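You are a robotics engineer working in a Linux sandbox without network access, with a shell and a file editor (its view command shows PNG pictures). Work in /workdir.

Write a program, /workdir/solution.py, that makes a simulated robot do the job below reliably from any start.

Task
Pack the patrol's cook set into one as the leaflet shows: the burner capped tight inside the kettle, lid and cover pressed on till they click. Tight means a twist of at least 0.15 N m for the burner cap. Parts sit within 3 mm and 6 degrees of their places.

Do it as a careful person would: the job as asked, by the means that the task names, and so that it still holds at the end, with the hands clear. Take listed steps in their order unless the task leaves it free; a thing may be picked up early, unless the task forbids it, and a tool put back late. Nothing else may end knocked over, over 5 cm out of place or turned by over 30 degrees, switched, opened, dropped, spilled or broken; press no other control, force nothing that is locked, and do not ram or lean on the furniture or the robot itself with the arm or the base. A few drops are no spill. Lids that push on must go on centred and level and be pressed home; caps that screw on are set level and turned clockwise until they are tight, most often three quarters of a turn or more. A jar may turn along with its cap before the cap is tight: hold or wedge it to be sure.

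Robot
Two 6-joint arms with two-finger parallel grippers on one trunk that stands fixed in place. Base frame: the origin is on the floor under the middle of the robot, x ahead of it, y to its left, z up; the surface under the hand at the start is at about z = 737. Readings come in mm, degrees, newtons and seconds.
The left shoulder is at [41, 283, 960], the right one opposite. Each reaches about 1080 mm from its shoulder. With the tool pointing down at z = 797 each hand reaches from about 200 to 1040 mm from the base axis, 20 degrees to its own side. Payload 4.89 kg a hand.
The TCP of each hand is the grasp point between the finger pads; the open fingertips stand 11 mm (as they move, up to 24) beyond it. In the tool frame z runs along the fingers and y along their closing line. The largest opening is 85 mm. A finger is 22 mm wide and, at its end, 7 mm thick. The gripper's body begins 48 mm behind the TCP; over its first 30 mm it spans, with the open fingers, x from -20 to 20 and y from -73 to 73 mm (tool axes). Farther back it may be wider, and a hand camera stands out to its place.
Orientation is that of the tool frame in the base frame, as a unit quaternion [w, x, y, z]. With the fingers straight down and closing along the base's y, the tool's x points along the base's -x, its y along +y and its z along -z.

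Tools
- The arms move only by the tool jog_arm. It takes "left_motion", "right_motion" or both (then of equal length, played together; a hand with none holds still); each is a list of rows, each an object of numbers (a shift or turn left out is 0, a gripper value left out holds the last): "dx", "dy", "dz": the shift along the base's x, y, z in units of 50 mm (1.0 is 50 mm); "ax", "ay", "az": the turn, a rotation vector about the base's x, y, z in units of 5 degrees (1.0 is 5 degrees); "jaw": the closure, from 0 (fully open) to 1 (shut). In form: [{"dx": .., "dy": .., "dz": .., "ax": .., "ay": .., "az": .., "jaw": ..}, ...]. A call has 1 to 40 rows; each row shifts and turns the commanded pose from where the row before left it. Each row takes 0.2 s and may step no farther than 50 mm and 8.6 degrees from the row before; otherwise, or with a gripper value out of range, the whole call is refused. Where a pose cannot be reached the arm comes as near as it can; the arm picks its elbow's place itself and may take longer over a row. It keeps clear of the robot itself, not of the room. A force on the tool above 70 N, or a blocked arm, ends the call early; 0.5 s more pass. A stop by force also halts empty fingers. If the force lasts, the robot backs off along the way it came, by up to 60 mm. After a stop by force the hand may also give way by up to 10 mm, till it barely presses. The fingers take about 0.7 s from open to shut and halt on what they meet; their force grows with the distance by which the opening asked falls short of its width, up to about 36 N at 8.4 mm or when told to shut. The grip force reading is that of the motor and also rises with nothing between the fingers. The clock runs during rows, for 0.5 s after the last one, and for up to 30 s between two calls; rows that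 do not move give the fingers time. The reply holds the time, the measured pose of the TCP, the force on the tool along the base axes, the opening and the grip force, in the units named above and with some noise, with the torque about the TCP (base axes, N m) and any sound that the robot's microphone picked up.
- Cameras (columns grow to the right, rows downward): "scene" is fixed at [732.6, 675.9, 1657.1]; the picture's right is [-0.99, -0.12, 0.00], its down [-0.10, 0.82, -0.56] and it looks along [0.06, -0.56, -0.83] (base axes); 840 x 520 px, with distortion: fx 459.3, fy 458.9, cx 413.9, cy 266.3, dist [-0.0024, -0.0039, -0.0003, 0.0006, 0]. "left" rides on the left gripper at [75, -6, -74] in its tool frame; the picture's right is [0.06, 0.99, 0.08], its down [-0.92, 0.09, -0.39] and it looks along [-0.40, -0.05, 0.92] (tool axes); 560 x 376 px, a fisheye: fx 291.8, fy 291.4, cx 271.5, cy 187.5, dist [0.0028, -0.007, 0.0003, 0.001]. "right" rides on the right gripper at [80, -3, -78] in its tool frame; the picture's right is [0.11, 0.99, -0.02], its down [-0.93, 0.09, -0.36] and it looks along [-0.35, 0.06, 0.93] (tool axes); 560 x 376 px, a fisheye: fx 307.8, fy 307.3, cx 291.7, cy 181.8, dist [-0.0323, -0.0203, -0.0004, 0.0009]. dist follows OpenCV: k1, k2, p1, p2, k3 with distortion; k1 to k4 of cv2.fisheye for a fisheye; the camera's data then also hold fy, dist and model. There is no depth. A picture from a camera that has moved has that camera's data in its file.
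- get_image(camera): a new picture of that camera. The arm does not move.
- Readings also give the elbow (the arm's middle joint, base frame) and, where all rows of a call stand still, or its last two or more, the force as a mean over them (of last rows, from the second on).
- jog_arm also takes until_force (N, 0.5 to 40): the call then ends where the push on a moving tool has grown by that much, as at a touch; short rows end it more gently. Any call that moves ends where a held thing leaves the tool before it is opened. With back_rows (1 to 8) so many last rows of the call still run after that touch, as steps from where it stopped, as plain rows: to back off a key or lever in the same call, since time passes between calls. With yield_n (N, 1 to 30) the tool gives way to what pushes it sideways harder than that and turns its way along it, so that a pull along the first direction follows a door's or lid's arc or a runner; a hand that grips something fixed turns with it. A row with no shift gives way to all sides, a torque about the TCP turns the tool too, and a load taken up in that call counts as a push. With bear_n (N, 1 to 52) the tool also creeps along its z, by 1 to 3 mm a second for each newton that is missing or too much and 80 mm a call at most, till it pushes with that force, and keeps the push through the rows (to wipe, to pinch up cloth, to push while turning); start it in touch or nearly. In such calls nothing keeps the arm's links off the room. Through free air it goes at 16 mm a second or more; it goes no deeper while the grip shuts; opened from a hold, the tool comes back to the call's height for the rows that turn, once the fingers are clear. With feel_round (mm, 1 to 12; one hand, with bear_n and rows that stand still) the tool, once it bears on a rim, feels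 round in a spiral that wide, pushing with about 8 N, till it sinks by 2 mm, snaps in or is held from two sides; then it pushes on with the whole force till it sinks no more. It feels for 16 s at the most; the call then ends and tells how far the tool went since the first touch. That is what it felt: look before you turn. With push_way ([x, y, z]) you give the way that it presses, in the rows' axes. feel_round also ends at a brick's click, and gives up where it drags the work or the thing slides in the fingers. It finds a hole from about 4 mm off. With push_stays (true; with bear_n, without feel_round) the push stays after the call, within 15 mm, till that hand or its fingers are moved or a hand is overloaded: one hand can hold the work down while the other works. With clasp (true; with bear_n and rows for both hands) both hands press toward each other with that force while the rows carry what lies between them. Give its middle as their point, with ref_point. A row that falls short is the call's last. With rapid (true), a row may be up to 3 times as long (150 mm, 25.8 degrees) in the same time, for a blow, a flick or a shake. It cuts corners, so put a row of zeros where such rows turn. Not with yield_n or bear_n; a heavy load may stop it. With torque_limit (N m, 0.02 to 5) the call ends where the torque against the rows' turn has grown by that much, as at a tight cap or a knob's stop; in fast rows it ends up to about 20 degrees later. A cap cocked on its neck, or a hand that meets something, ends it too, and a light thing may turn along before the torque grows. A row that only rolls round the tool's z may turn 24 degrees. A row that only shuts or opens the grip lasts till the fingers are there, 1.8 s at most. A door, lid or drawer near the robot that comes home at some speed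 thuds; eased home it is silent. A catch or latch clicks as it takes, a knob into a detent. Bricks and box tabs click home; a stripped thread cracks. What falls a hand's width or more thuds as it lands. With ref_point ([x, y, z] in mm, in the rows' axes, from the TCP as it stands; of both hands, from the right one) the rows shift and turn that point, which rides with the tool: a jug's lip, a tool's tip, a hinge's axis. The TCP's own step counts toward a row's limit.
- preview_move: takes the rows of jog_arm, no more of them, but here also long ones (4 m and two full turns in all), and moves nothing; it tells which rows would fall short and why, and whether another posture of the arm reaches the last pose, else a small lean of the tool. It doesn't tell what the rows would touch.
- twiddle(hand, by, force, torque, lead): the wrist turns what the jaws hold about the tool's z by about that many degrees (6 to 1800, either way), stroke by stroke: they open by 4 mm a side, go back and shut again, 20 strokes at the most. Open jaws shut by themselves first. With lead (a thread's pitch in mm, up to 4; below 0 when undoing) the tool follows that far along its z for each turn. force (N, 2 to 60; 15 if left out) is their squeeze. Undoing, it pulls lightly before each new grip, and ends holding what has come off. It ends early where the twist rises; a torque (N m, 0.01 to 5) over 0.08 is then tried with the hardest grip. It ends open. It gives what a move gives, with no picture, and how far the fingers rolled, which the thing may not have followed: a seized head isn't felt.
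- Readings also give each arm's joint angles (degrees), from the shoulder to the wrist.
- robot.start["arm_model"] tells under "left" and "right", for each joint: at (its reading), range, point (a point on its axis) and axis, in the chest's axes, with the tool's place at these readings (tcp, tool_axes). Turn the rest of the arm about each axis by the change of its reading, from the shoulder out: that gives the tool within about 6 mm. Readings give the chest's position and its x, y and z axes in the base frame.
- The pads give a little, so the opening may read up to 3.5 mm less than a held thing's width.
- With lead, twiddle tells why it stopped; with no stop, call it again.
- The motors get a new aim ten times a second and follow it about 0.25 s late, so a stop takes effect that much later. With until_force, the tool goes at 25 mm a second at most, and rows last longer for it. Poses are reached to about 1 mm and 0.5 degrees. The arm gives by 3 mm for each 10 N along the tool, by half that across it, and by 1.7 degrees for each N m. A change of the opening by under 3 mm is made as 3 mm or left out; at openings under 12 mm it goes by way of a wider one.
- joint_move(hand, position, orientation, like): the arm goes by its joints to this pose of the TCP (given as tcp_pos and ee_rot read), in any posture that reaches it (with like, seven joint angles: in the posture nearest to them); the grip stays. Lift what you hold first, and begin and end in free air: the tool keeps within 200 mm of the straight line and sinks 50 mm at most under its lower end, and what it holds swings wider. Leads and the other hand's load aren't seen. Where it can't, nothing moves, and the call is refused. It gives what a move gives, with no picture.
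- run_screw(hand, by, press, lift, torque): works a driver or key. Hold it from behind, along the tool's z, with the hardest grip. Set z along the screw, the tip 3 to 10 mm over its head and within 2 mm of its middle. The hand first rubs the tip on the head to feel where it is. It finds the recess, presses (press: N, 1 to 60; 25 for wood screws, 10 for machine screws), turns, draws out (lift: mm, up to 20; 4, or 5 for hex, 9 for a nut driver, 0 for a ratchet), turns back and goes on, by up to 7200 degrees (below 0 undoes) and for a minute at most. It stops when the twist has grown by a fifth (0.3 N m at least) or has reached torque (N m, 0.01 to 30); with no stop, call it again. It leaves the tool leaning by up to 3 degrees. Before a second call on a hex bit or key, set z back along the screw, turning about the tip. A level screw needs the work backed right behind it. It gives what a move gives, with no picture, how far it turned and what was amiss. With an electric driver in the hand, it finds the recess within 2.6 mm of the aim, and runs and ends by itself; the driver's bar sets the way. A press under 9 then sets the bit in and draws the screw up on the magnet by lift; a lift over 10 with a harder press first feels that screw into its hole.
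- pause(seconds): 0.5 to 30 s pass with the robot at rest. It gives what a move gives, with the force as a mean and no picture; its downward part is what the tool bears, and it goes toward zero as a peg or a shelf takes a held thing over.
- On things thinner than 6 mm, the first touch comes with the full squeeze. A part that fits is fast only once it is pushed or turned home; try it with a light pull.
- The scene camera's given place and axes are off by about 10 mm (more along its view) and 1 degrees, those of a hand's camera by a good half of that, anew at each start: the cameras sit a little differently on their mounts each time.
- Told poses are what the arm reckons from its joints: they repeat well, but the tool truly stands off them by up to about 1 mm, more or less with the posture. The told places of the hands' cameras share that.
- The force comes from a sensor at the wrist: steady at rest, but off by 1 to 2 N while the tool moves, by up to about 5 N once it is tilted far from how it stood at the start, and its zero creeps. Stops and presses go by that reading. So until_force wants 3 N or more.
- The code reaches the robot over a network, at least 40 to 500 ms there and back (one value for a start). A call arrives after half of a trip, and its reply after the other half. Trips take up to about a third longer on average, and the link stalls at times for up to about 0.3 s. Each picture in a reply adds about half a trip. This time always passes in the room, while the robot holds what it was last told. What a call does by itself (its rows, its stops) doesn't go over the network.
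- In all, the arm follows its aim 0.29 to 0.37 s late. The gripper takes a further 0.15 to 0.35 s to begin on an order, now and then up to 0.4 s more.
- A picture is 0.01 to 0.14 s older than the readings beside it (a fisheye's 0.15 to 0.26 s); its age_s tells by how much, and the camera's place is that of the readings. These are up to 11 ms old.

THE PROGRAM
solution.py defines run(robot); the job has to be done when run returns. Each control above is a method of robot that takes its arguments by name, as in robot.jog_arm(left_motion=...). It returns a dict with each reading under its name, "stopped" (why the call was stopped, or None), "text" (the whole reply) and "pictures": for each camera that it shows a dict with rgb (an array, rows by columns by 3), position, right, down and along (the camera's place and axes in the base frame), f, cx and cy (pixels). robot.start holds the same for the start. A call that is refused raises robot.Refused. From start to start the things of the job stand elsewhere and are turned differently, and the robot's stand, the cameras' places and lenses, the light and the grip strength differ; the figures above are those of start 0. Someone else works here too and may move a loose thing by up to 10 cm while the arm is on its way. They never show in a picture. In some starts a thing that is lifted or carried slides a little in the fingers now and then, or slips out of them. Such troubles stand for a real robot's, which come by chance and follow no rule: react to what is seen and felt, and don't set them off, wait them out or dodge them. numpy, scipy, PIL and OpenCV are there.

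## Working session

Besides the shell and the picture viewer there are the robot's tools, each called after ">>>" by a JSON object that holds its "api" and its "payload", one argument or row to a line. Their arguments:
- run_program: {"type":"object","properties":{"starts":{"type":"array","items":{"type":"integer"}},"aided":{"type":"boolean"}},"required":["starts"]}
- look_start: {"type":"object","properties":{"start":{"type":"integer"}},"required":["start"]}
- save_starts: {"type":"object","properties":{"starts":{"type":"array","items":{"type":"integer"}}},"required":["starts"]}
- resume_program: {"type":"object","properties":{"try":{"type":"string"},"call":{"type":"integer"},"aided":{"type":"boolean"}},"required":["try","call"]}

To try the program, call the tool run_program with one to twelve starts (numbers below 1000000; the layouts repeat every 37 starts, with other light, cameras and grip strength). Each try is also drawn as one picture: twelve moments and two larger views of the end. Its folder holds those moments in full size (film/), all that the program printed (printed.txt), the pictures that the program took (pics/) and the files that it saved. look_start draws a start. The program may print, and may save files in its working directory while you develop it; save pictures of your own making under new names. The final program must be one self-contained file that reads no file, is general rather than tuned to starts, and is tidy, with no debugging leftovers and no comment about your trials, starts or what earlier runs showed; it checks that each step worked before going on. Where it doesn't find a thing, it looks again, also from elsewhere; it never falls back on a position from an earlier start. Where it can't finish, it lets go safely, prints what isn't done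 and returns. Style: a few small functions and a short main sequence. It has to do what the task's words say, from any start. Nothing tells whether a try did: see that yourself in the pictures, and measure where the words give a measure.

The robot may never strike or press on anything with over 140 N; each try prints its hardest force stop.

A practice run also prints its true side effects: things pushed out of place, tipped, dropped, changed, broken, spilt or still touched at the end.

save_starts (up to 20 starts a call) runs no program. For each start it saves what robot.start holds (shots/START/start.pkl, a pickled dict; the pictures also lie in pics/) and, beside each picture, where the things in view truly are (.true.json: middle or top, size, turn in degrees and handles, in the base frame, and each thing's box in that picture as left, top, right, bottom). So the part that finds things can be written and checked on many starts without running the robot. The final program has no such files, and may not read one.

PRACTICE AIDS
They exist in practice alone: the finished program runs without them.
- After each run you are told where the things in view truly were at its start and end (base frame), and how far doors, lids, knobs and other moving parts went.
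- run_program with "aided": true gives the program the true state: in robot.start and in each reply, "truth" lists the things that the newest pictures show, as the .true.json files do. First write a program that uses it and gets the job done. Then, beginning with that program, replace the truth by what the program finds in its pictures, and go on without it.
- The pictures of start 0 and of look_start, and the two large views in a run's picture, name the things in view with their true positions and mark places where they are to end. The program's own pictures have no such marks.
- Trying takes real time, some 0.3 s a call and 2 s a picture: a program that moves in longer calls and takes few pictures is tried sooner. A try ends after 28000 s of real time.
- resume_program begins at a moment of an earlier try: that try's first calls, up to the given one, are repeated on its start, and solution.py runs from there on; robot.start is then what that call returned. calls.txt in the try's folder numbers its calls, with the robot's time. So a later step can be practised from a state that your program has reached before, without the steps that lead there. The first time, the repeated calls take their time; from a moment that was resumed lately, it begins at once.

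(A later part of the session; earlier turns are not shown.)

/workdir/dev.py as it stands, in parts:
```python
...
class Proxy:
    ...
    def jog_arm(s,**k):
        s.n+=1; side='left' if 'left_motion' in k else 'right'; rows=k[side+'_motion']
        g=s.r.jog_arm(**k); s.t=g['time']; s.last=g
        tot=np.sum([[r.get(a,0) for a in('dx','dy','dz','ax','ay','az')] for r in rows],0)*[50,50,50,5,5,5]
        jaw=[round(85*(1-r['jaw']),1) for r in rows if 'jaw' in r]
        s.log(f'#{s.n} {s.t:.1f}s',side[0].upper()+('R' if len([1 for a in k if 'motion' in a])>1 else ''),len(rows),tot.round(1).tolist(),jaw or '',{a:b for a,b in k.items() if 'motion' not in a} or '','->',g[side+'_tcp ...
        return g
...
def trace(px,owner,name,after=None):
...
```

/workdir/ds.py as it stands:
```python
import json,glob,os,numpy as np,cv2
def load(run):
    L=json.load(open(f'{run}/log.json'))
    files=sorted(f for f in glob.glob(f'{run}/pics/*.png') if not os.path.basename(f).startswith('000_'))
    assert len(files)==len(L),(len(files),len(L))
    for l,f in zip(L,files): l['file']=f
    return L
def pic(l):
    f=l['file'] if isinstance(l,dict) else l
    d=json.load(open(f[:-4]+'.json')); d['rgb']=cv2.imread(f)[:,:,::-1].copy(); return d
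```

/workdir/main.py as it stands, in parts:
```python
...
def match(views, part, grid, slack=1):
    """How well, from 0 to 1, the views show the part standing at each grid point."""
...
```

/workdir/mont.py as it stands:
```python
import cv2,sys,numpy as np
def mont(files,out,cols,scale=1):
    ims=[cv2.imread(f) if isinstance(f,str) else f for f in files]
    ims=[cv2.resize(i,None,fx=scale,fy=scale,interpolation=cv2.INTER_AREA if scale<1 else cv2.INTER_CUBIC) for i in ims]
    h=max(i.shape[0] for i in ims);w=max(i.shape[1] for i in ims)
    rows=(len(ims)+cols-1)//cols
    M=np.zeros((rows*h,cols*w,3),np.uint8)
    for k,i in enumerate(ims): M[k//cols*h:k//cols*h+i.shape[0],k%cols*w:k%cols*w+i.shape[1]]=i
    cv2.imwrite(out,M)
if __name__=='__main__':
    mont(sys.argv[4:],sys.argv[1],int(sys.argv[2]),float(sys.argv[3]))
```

```bash
cd /workdir && ls runs/016_start112/pics | head -8; python3 - <<'E'
from ds import *
from mont import mont
L=load('runs/016_start112')
ims=[]
for i in (70,71,76,75):
    ims.append(cv2.imread(L[i-1]['file']))
L=load('runs/016_start111')
for l in L:
    if len(l['ctx'])>2 and 'off_centre' in l['ctx'][2] and ('<cap' in l['ctx'][0]): ims.append(cv2.imread(l['file']))
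mont(ims,'v/a.png',2,1.3)
E
awk '/> pack\(<cap/,/< pack/' runs/016_start111/trace.txt | sed 's/^ *//' | cut -c1-170 | tail -85
```

```text
000_left.json
000_left.png
000_right.json
000_right.png
000_scene.json
000_scene.png
004_left.json
004_left.png
#271 picture 85 right
< close_view  
> locate(<cap [758.0, -19.4, 778.1]>, 6)
< locate [[758.24, -18.85],0.39] ERR [0.2, 0.2] tilt 0 z [778.0, 798.0]
> locate(<burner [758.0, -19.4, 757.2]>, 4)
< locate [[754.23, -21.12],0.13] ERR [-3.8, -2.1] tilt 0 z [757.0, 782.0]
< off_centre 0.58 
> lay_fingers_on(right, <cap [758.2, -18.8, 778.1]>, gap=24, twist=160)
#272 588.7s R 25 [-64.4, -22.9, -9.9, -0.1, -0.1, 160.1] [24.0]  -> [757.7, -19.0, 833.3] F [-0.6, 0.5, -0.2] Tz 0.01 gap 24.4  
#273 590.1s R 3 [0.5, 0.2, -0.0, -0.3, 0.1, 0.1]   -> [757.7, -18.9, 833.2] F [-0.9, 0.5, -0.2] Tz -0.01 gap 24.4  
#274 591.4s R 3 [0.5, 0.1, 0.1, 0.2, -0.3, 0.1]   -> [758.8, -18.8, 833.8] F [-0.4, 0.0, -1.0] Tz 0.01 gap 24.4  
#275 592.8s R 3 [-0.6, -0.0, -0.5, 0.1, 0.2, 0.3]   -> [757.6, -19.0, 832.7] F [-1.0, -0.4, -0.6] Tz 0.01 gap 24.4  
#276 595.2s R 11 [0.6, 0.2, -20.4, -0.3, 0.1, -0.3]  {'until_force': 3.5} -> [758.7, -18.6, 822.3] F [-0.1, -0.4, 0.9] Tz 0.01 gap 24.8 STOP stopped in row 8 (right hand)
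< lay_fingers_on 1.01 
#277 597.1s R 6 [-1.6, -0.6, -12.2, 0.0, 0.0, 0.0]   -> [758.2, -18.7, 821.3] F [0.3, -1.0, 21.3] Tz 0.02 gap 24.8  
#278 605.9s R 40 [0.0, 0.0, -1.8, 0.0, 0.0, -320.0]  {'torque_limit': 0.21} -> [758.9, -20.1, 819.3] F [0.6, -2.2, 17.6] Tz 0.03 gap 22.4  
> lift_off(right)
#279 610.0s R 6 [1.4, 0.5, 10.2, 0.0, 0.0, 0.0]   -> [758.1, -18.3, 820.7] F [-0.2, -0.4, 1.9] Tz 0.01 gap 22.0  
#280 613.0s R 4 [0.0, 0.0, 8.0, 0.0, 0.0, 0.0]   -> [757.9, -18.6, 828.0] F [-0.3, 0.7, -0.9] Tz 0.0 gap 25.2  
< lift_off  
> lay_fingers_on(right, <cap [758.2, -18.8, 778.1]>, gap=24, twist=160)
#281 621.8s R 40 [0.3, -0.2, 20.7, 0.0, 0.0, 311.8] [24.0]  -> [757.7, -18.8, 848.5] F [-0.4, 0.1, -0.3] Tz 0.01 gap 25.2  
#282 623.3s R 4 [0.0, -0.0, -15.4, -0.0, -0.0, 8.0]   -> [758.0, -18.6, 833.7] F [-0.7, -0.3, -0.2] Tz 0.01 gap 25.2  
#283 624.7s R 3 [0.2, -0.2, -0.4, 0.0, -0.3, 0.1]   -> [757.8, -18.5, 832.7] F [0.0, -0.1, -0.4] Tz 0.02 gap 25.2  
#284 626.1s R 3 [0.4, -0.3, 0.6, -0.2, 0.2, 0.1]   -> [759.2, -19.3, 833.8] F [0.2, 0.5, -0.5] Tz 0.01 gap 25.2  
#285 627.4s R 3 [-1.0, 0.5, -0.5, -0.2, 0.2, 0.1]   -> [757.9, -18.6, 832.6] F [-0.3, -0.2, -0.5] Tz 0.01 gap 25.2  
#286 630.1s R 11 [0.3, -0.2, -20.3, 0.3, -0.2, 0.1]  {'until_force': 3.5} -> [758.3, -18.1, 820.4] F [-0.8, 0.3, 1.1] Tz 0.0 gap 22.4 STOP stopped in row 10 (right hand):
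< lay_fingers_on -0.89 
#287 632.1s R 6 [-1.6, -0.6, -12.1, 0.0, 0.0, 0.0]   -> [757.6, -18.6, 819.8] F [-0.6, 0.8, 21.5] Tz 0.01 gap 22.4  
#288 640.9s R 40 [0.0, 0.0, -1.8, 0.0, 0.0, -320.0]  {'torque_limit': 0.21} -> [757.0, -17.9, 818.0] F [-1.6, 1.6, 18.1] Tz 0.08 gap 22.4  
> lift_off(right)
#289 643.5s R 6 [1.4, 0.5, 10.5, 0.0, 0.0, 0.0]   -> [757.2, -19.1, 819.0] F [-0.5, -0.5, -0.2] Tz 0.01 gap 22.0  
#290 645.0s R 4 [0.0, 0.0, 8.0, 0.0, 0.0, 0.0]   -> [757.4, -19.0, 826.5] F [-0.6, -1.0, -2.5] Tz 0.01 gap 25.2  
< lift_off  
> lay_fingers_on(right, <cap [758.2, -18.8, 778.1]>, gap=24, twist=160)
#291 653.8s R 40 [0.8, 0.1, 22.2, 0.0, 0.0, 311.7] [24.0]  -> [757.8, -19.3, 849.0] F [0.4, -0.8, -0.7] Tz 0.02 gap 25.2  
#292 655.4s R 4 [0.0, 0.0, -15.4, 0.0, 0.0, 8.0]   -> [757.7, -19.3, 833.3] F [0.0, -0.6, -0.6] Tz 0.0 gap 25.2  
#293 656.7s R 3 [0.5, 0.5, -0.0, 0.3, -0.2, 0.6]   -> [758.7, -19.0, 833.6] F [-0.6, -0.4, -0.4] Tz 0.02 gap 25.2  
#294 658.1s R 3 [-0.5, 0.2, -0.3, -0.2, 0.1, -0.4]   -> [757.4, -18.3, 833.5] F [-0.8, -0.2, -1.0] Tz 0.01 gap 25.2  
#295 659.5s R 3 [0.8, -0.5, -0.2, -0.2, 0.2, 0.0]   -> [758.7, -19.0, 832.4] F [-0.7, -0.5, -0.7] Tz 0.02 gap 25.2  
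#296 662.2s R 11 [-0.5, 0.2, -20.1, 0.3, -0.2, 0.0]  {'until_force': 3.5} -> [758.7, -19.0, 819.0] F [-1.1, -0.8, 0.1] Tz 0.03 gap 16.0 STOP stopped in row 10 (right hand
< lay_fingers_on -2.29 
#297 664.2s R 6 [-1.7, -0.6, -12.7, 0.0, 0.0, 0.0]   -> [758.2, -19.3, 817.9] F [-0.7, 0.7, 21.2] Tz 0.02 gap 24.0  
#298 675.7s R 40 [0.0, 0.0, -1.8, 0.0, 0.0, -320.0]  {'torque_limit': 0.21} -> [758.7, -19.2, 817.8] F [-0.7, -1.3, 21.8] Tz 0.11 gap 24.0  
> lift_off(right)
#299 677.7s R 6 [1.7, 0.6, 12.6, 0.0, 0.0, 0.0]   -> [758.8, -19.0, 818.7] F [0.4, -0.6, 0.0] Tz 0.01 gap 23.6  
#300 679.3s R 4 [0.0, 0.0, 8.0, 0.0, 0.0, 0.0]   -> [758.7, -19.2, 826.7] F [0.1, -0.7, -0.7] Tz 0.01 gap 23.6  
< lift_off  
> lay_fingers_on(right, <cap [758.2, -18.8, 778.1]>, gap=24, twist=160)
#301 688.0s R 40 [-0.4, 0.3, 22.0, 0.0, -0.0, 304.5] [24.0]  -> [758.3, -19.0, 848.9] F [-0.5, 0.5, -0.5] Tz 0.04 gap 23.6  
#302 689.8s R 5 [-0.0, 0.0, -15.4, -0.0, 0.0, 15.6]   -> [758.7, -18.6, 833.2] F [0.1, 0.2, -0.3] Tz 0.04 gap 23.6  
#303 691.2s R 3 [-0.5, -0.2, 0.1, 0.0, 0.0, -0.2]   -> [758.7, -18.6, 833.3] F [0.3, 0.2, -0.2] Tz 0.03 gap 23.6  
#304 692.6s R 3 [-0.5, -0.2, -0.0, 0.0, 0.0, -0.2]   -> [757.3, -18.9, 833.3] F [0.4, -0.7, -0.6] Tz 0.03 gap 23.6  
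#305 694.0s R 3 [0.9, 0.1, -0.0, 0.0, 0.0, 0.3]   -> [758.5, -19.5, 833.1] F [0.4, -0.6, -0.8] Tz 0.03 gap 23.6  
#306 696.7s R 11 [-0.3, 0.7, -20.8, 0.0, 0.0, -0.2]  {'until_force': 3.5} -> [758.4, -18.3, 818.7] F [0.4, -0.6, 0.1] Tz 0.02 gap 23.6 STOP stopped in row 10 (right hand)
< lay_fingers_on -2.59 
#307 698.7s R 6 [-3.4, -1.3, -25.5, 0.0, 0.0, 0.0]   -> [757.9, -18.6, 817.3] F [-0.4, -1.2, 43.0] Tz 0.03 gap 24.4  
#308 700.0s R 40 [0.0, 0.0, -1.8, 0.0, 0.0, -320.0]  {'torque_limit': 0.21} -> [758.8, -18.2, 818.5] F [-1.0, -0.1, 4.8] Tz 0.0 gap 23.6 STOP stopped in row 3 (right hand
> lift_off(right)
#309 701.9s R 6 [0.4, 0.1, 2.8, 0.0, 0.0, 0.0]   -> [758.7, -18.2, 818.9] F [-0.4, 0.4, 0.2] Tz 0.02 gap 23.6  
#310 703.5s R 4 [0.0, 0.0, 8.0, 0.0, 0.0, 0.0]   -> [759.3, -17.7, 826.5] F [-0.1, -0.7, -0.3] Tz 0.02 gap 23.6  
< lift_off  
> lay_fingers_on(right, <cap [758.2, -18.8, 778.1]>, gap=24, twist=148.84)
#311 705.2s R 5 [-1.1, -1.1, 6.8, -0.5, 0.9, -0.0] [24.0]  -> [758.6, -19.3, 834.4] F [0.5, -0.2, 0.1] Tz 0.04 gap 23.6  
#312 706.6s R 3 [-0.4, 0.5, -1.1, 0.2, -0.0, -0.0]   -> [758.0, -19.0, 833.0] F [-0.2, -0.4, -0.6] Tz 0.03 gap 23.6  
#313 708.0s R 3 [0.2, 0.2, 0.3, -0.2, -0.2, -0.0]   -> [757.9, -18.9, 833.0] F [-0.3, -0.2, -0.8] Tz 0.03 gap 23.6  
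#314 709.4s R 3 [0.3, 0.1, 0.3, 0.2, -0.0, -0.0]   -> [758.0, -18.9, 833.1] F [-0.5, -0.2, -0.6] Tz 0.03 gap 23.6  
#315 712.0s R 11 [0.2, 0.1, -20.8, 0.2, -0.0, -0.0]  {'until_force': 3.5} -> [758.0, -18.6, 818.7] F [-0.6, -0.3, 0.8] Tz 0.03 gap 23.6 STOP stopped in row 10 (right hand
< lay_fingers_on -2.59 
> lift_off(right)
#316 714.0s R 6 [0.1, 0.0, 0.5, 0.0, 0.0, 0.0]   -> [757.9, -18.6, 818.8] F [-0.5, -0.4, 0.3] Tz 0.03 gap 23.6  
#317 715.6s R 4 [0.0, 0.0, 8.0, 0.0, 0.0, 0.0]   -> [758.0, -18.7, 826.8] F [-0.7, -0.1, -1.1] Tz 0.01 gap 23.6  
< lift_off  
> off_centre(right, <cap [758.2, -18.8, 778.1]>, <kettle [758.5, -19.9, 753.3]>)
> close_view(right, <kettle [758.5, -19.9, 753.3]>)
#318 721.0s R 23 [45.1, 15.3, 68.4, -0.2, 0.1, -148.9] [85.0]  -> [804.2, -2.6, 894.3] F [-0.6, -0.3, -0.6] Tz 0.02 gap 84.8  
#319 picture 86 right
< close_view  
> locate(<cap [758.5, -19.9, 775.5]>, 6)
< locate [[761.55, -17.63],0.43] ERR [-0.4, -0.6] tilt 0 z [775.0, 795.0]
> locate(<kettle [758.5, -19.9, 753.3]>, 4)
< locate [[759.39, -17.78],0.76] ERR [-0.6, 0.2] tilt 0 z [753.0, 814.0]
< off_centre 2.17 
< persist  
< pack  STACK large[0.4, 0.4] medium[-0.2, -0.2] small[0.4, 0.3] kettle[1.2, 0.8] burner[0.7, 1.3] flame[1.2, 1.9] cap[3.4, 1.0]
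```

View /workdir/v/a.png

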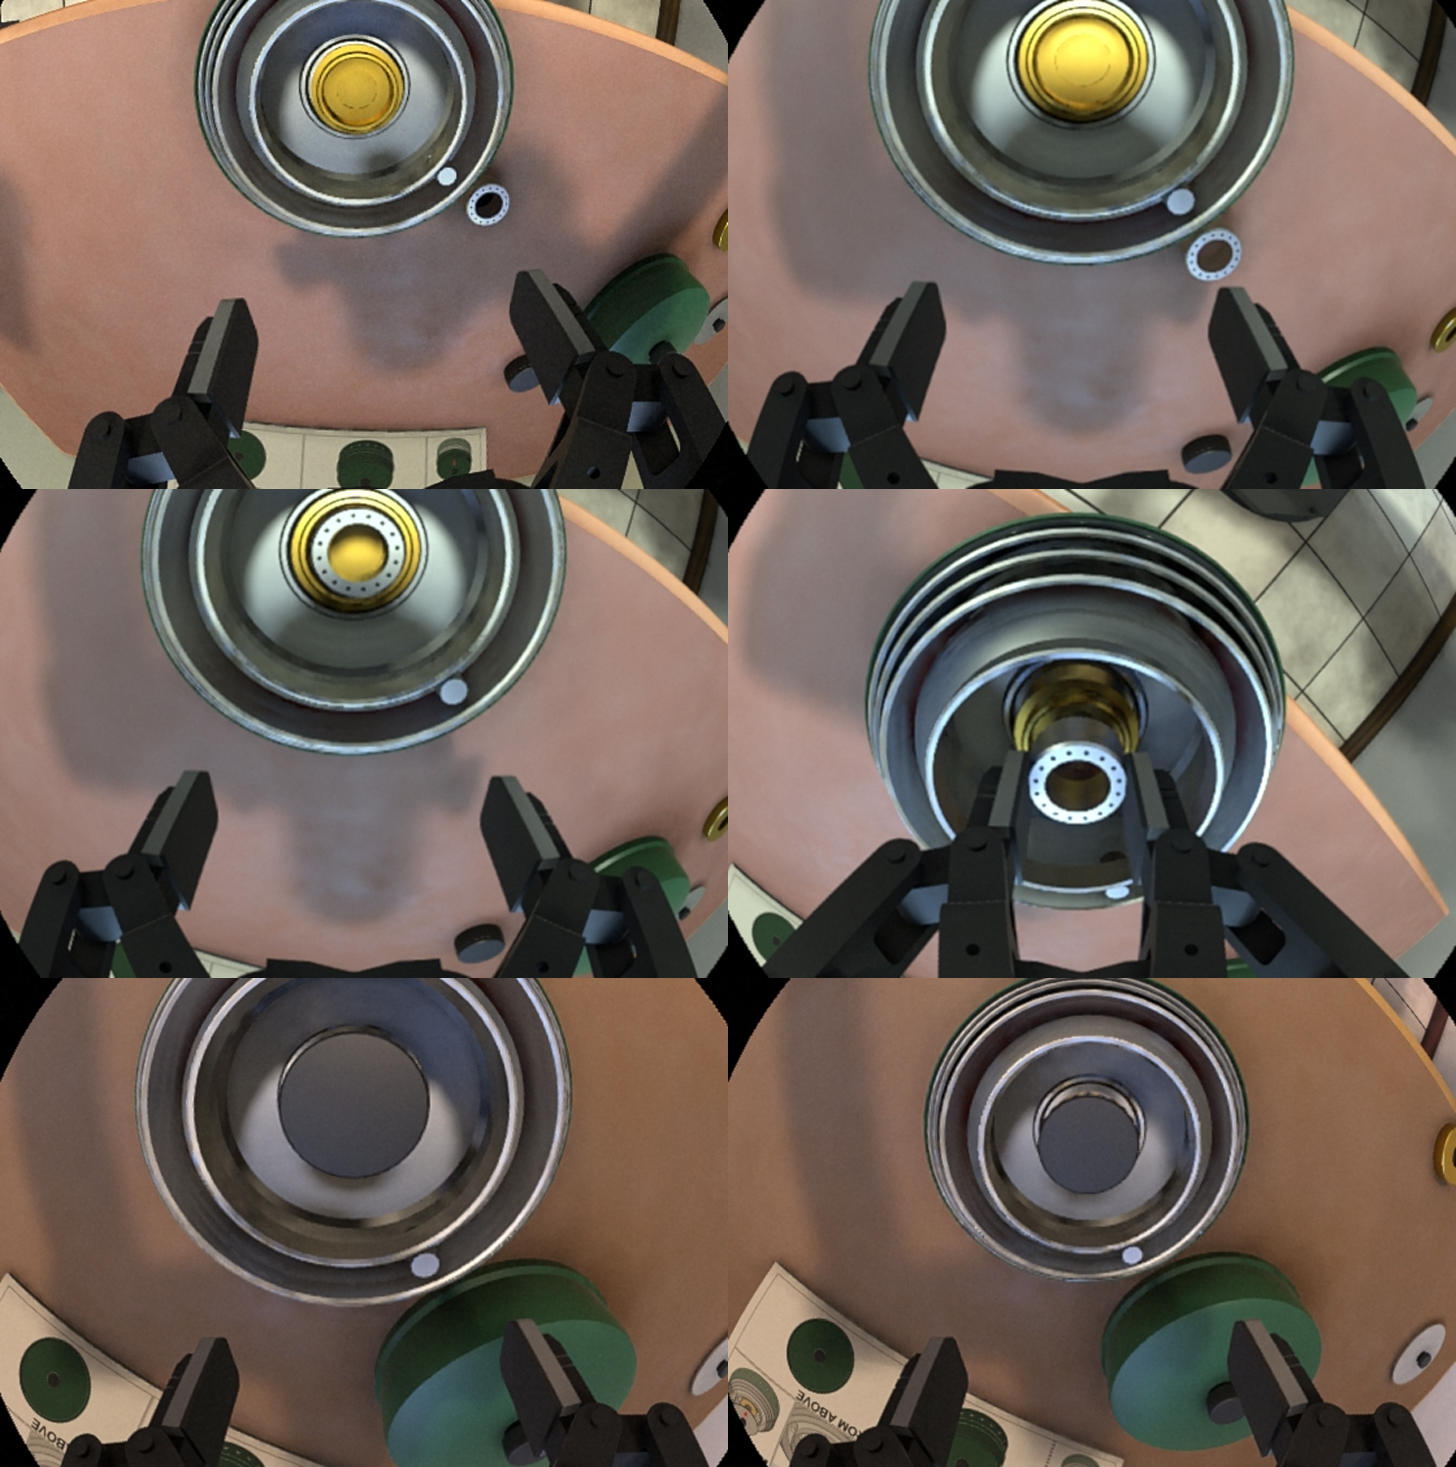

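```bash
cd /workdir && cat > t_noise.py <<'E'
import re,sys,numpy as np,glob
np.set_printoptions(precision=2,suppress=True,linewidth=200)
D=[];S=[]
for f in glob.glob('runs/016*/trace.txt'):
    last={}
    for l in open(f):
        m=re.match(r'\s*#(\d+) [\d.]+s (\w) (\d+) (\[.*?\]).*-> (\[.*?\]) F (\[.*?\])',l)
        if not m: continue
        a=m[2]; d=np.array(eval(m[4])); p=np.array(eval(m[5])); F=eval(m[6]); stop='STOP' in l
        if a in last and not stop and abs(F[2])<3 and abs(last[a][1][2])<3:
            e=p-last[a][0]-d[:3]; D.append([*e,np.linalg.norm(d[:3]),last[a][2],*(last[a][3] if last[a][3] is not None else [np.nan]*3),np.linalg.norm(d[:2])])
        else: e=None
        last[a]=(p,F,stop,e)
D=np.array(D)
for name,k in dict(still=(D[:,3]==0)&(D[:,4]==0),small=(D[:,3]>0)&(D[:,3]<3)&(D[:,4]==0),mid=(D[:,3]>3)&(D[:,3]<40)&(D[:,4]==0),big=(D[:,3]>40)&(D[:,3]<300)&(D[:,4]==0),huge=(D[:,3]>300)&(D[:,4]==0),afterstop=(D[:,4]==1)&(D[:,3]>0)).items():
    e=D[k]; ok=~np.isnan(e[:,5]); print(name,len(e),e[:,:3].mean(0),e[:,:3].std(0),abs(e[:,:3]).max(0),[round(np.corrcoef(e[ok,i],e[ok,5+i])[0,1],2) for i in range(3)] if ok.sum()>3 else '')
E
python3 t_noise.py; python3 - <<'E'
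import pickle,numpy as np
from scipy.spatial.transform import Rotation as R
np.set_printoptions(precision=2,suppress=True,linewidth=200)
A=[]
for s in list(range(39))+[74]:
    d=pickle.load(open(f'/workdir/shots/{s}/start.pkl','rb'))
    for side in('left','right'):
        p=d['pictures'][side]; r=R.from_quat(np.roll(d[side+'_ee_rot'],-1)).inv()
        al=r.apply(p['along']); A.append([*r.apply(np.array(p['position'])-d[side+'_tcp_pos']),np.degrees(np.arctan2(-al[0],al[2])),np.degrees(np.arcsin(al[1])),p['f'],p['cx'],p['cy'],np.degrees(p['cy']/p['f'])-np.degrees(np.arctan2(-al[0],al[2]))])
A=np.array(A);print(A.mean(0),A.std(0),A.min(0),A.max(0),sep='\n')
E
```

```text
still 60 [-0.03 -0.01  0.04] [0.1  0.18 0.21] [0.3 1.1 0.9] [np.float64(-0.31), np.float64(-0.43), np.float64(-0.24)]
small 207 [ 0.03  0.01 -0.  ] [0.42 0.41 0.4 ] [1.3 1.1 1.1] [np.float64(-0.45), np.float64(-0.4), np.float64(-0.39)]
mid 117 [ 0.04  0.01 -0.01] [0.3  0.29 0.39] [1.  1.1 1.1] [np.float64(-0.13), np.float64(-0.27), np.float64(-0.3)]
big 138 [-0.08 -0.   -0.01] [0.41 0.41 0.38] [1.1 1.1 1.1] [np.float64(-0.13), np.float64(-0.24), np.float64(-0.23)]
huge 63 [-0.02  0.03 -0.07] [0.59 0.63 0.53] [1.7 1.8 1.5] [np.float64(-0.23), np.float64(-0.21), np.float64(-0.35)]
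afterstop 21 [ 0.08  0.16 -0.02] [0.4  0.38 0.38] [1.1 1.1 1.1] 
[ 80.2    0.44 -76.25  24.92   0.82 290.63 281.28 187.11  12.03]
[ 3.06  3.65  2.31  2.68  2.25 12.43  8.19  5.39  3.03]
[ 72.5   -5.8  -81.    20.56  -3.97 266.5  263.2  177.9    4.04]
[ 86.65   7.6  -70.3   30.29   3.9  314.5  296.8  199.3   19.98]
```

```bash
cd /workdir && cp main.py exp/main_v1.py && python3 - <<'E'
from mont import mont
import cv2
mont([f'shots/{s}/pics/000_left.png' for s in range(36)],'v/a.png',6,.42)
E
```

```text
(no output)
```

View /workdir/v/a.png

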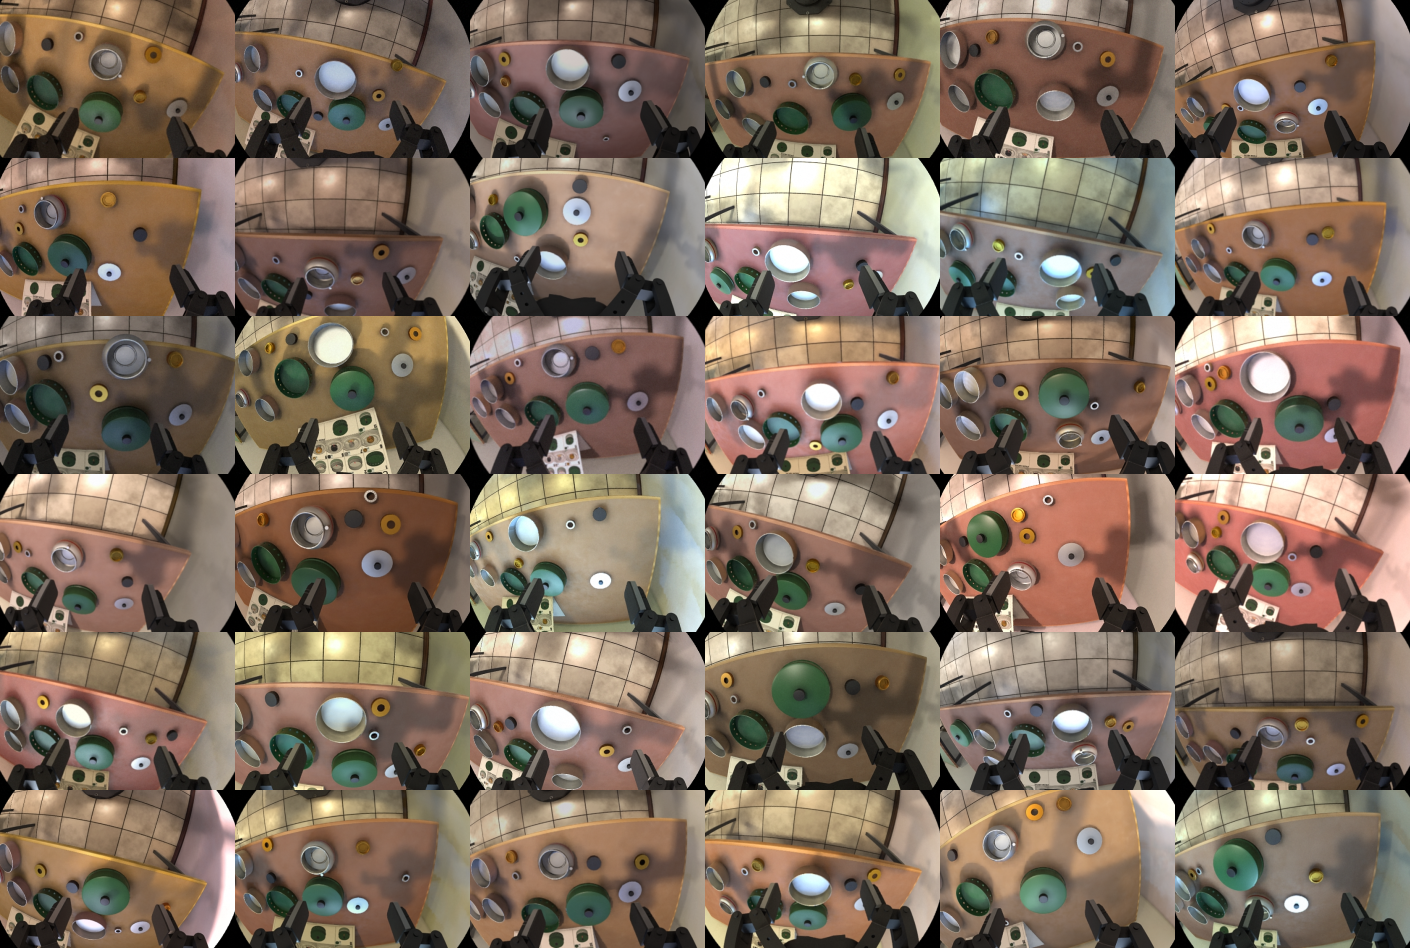

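```bash
cd /workdir && grep -rhoE '.{0,200}(commanded pose|fell short|falls short|not reach).{0,200}' runs/*/printed.txt | sort | uniq | awk 'NR%7==1' | head -8; cat > solution.py <<'E'
def run(robot):
    def j(rows,**k):
        r=robot.jog_arm(left_motion=rows,**k); print(r['left_tcp_pos'],r['stopped'],[l for l in r['text'].split('\n') if ':' not in l[:22]][:3])
    j([{'dz':1}]*2)
    j([{'dx':.7,'dy':.5}]*14+[{'dx':0}]*2)
    j([{'dx':-.4}]+[{'dx':0}]*2)
    j([{'dx':-.4}]+[{'dx':0}]*2)
    j([{'dx':-1}]*6+[{'dx':0}]*2)
E
```

```text
    113.7 left [832.3, 68.2, 772.9] [0.7, -0.1, 1.3] stopped in row 5 (left hand): the force on the tool changed by as much as was asked; the commanded pose now li None
    157.3 right [711.3, -212.5, 808.1] [-1.2, -0.4, 1.4] stopped in row 6 (right hand): the force on the tool changed by as much as was asked; the commanded pose now l None
    219.8 right [772.6, -85.4, 818.8] [0.0, -0.3, -0.5] stopped in row 5 (right hand): the force on the tool changed by as much as was asked; the commanded pose now l None
    280.4 left [788.6, 407.6, 824.8] [-0.3, -0.6, 1.1] stopped in row 1 (left hand): the force on the tool changed by as much as was asked; the commanded pose now li None
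    324.8 right [778.4, -55.6, 829.5] [0.3, -0.5, -1.4] stopped in row 5 (right hand): the force on the tool changed by as much as was asked; the commanded pose now l None
    366.9 left [744.3, 28.5, 815.4] [0.6, 0.1, 0.9] stopped in row 5 (left hand): the force on the tool changed by as much as was asked; the commanded pose now li None
    434.1 left [844.9, 109.0, 776.9] [-0.1, 0.1, 0.3] stopped in row 5 (left hand): the force on the tool changed by as much as was asked; the commanded pose now li None
    477.4 right [752.2, -19.1, 821.8] [0.1, -0.3, -0.1] stopped in row 5 (right hand): the held thing left the tool; the commanded pose is now the measured one None
```

>>> {"api": "run_program", "payload": {
  "starts": [0],
  "aided": true
}}

```text
start 0: the program ran to its end; ended at 10 s after 5 calls; force stops 0; side effects: none; picture: runs/017_start0/film.png
truly, at the start (base frame, mm): cooker stand middle [830.0, -123.0, 762.0], turned 174.0 degrees; large billy middle [593.0, -305.0, 764.0], turned -10.0 degrees; medium billy middle [785.0, -321.0, 766.0], turned 9.0 degrees; small billy middle [608.0, -480.0, 768.0], turned -108.0 degrees; camp kettle middle [685.0, 145.0, 768.0], turned 54.0 degrees; spirit burner middle [810.0, 271.0, 750.0], turned 155.0 degrees; flame ring middle [607.0, 44.0, 746.0], turned 73.0 degrees; simmer ring middle [651.0, 293.0, 744.0], turned -120.0 degrees; burner cap middle [634.0, -87.0, 747.0], turned 114.0 degrees; camp kettle lid middle [864.0, 445.0, 749.0], turned -135.0 degrees; cooker cover middle [897.0, 126.0, 775.0], turned -99.0 degrees
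truly, at the end (base frame, mm): cooker stand middle [830.0, -123.0, 762.0], turned 174.0 degrees; large billy middle [593.0, -305.0, 764.0], turned -10.0 degrees; medium billy middle [785.0, -321.0, 766.0], turned 9.0 degrees; small billy middle [608.0, -480.0, 768.0], turned -108.0 degrees; camp kettle middle [685.0, 145.0, 768.0], turned 54.0 degrees; spirit burner middle [810.0, 271.0, 750.0], turned 155.0 degrees; flame ring middle [607.0, 44.0, 746.0], turned 73.0 degrees; simmer ring middle [651.0, 293.0, 744.0], turned -120.0 degrees; burner cap middle [634.0, -87.0, 747.0], turned 114.0 degrees; camp kettle lid middle [864.0, 445.0, 749.0], turned -135.0 degrees; cooker cover middle [897.0, 126.0, 775.0], turned -99.0 degrees
[655.8, 200.4, 1168.5] None ["left joints allow a turn about the tool's z of: [180.0, -160.0]"]
[850.3, 340.6, 1167.8] None ['left hand out of reach, approached as far as the arm can: row 6 (row 6: joint 3 at its end (1 is at the shoulder); short by 18.0 mm and 0.0 degrees)', "left joints allow a turn about the tool's z of: [170.0, -180.0]"]
[830.4, 340.4, 1168.0] None ["left joints allow a turn about the tool's z of: [170.0, -180.0]"]
[810.7, 340.5, 1167.6] None ["left joints allow a turn about the tool's z of: [170.0, -180.0]"]
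[510.6, 340.1, 1167.7] None ["left joints allow a turn about the tool's z of: [160.0, -180.0]"]
```

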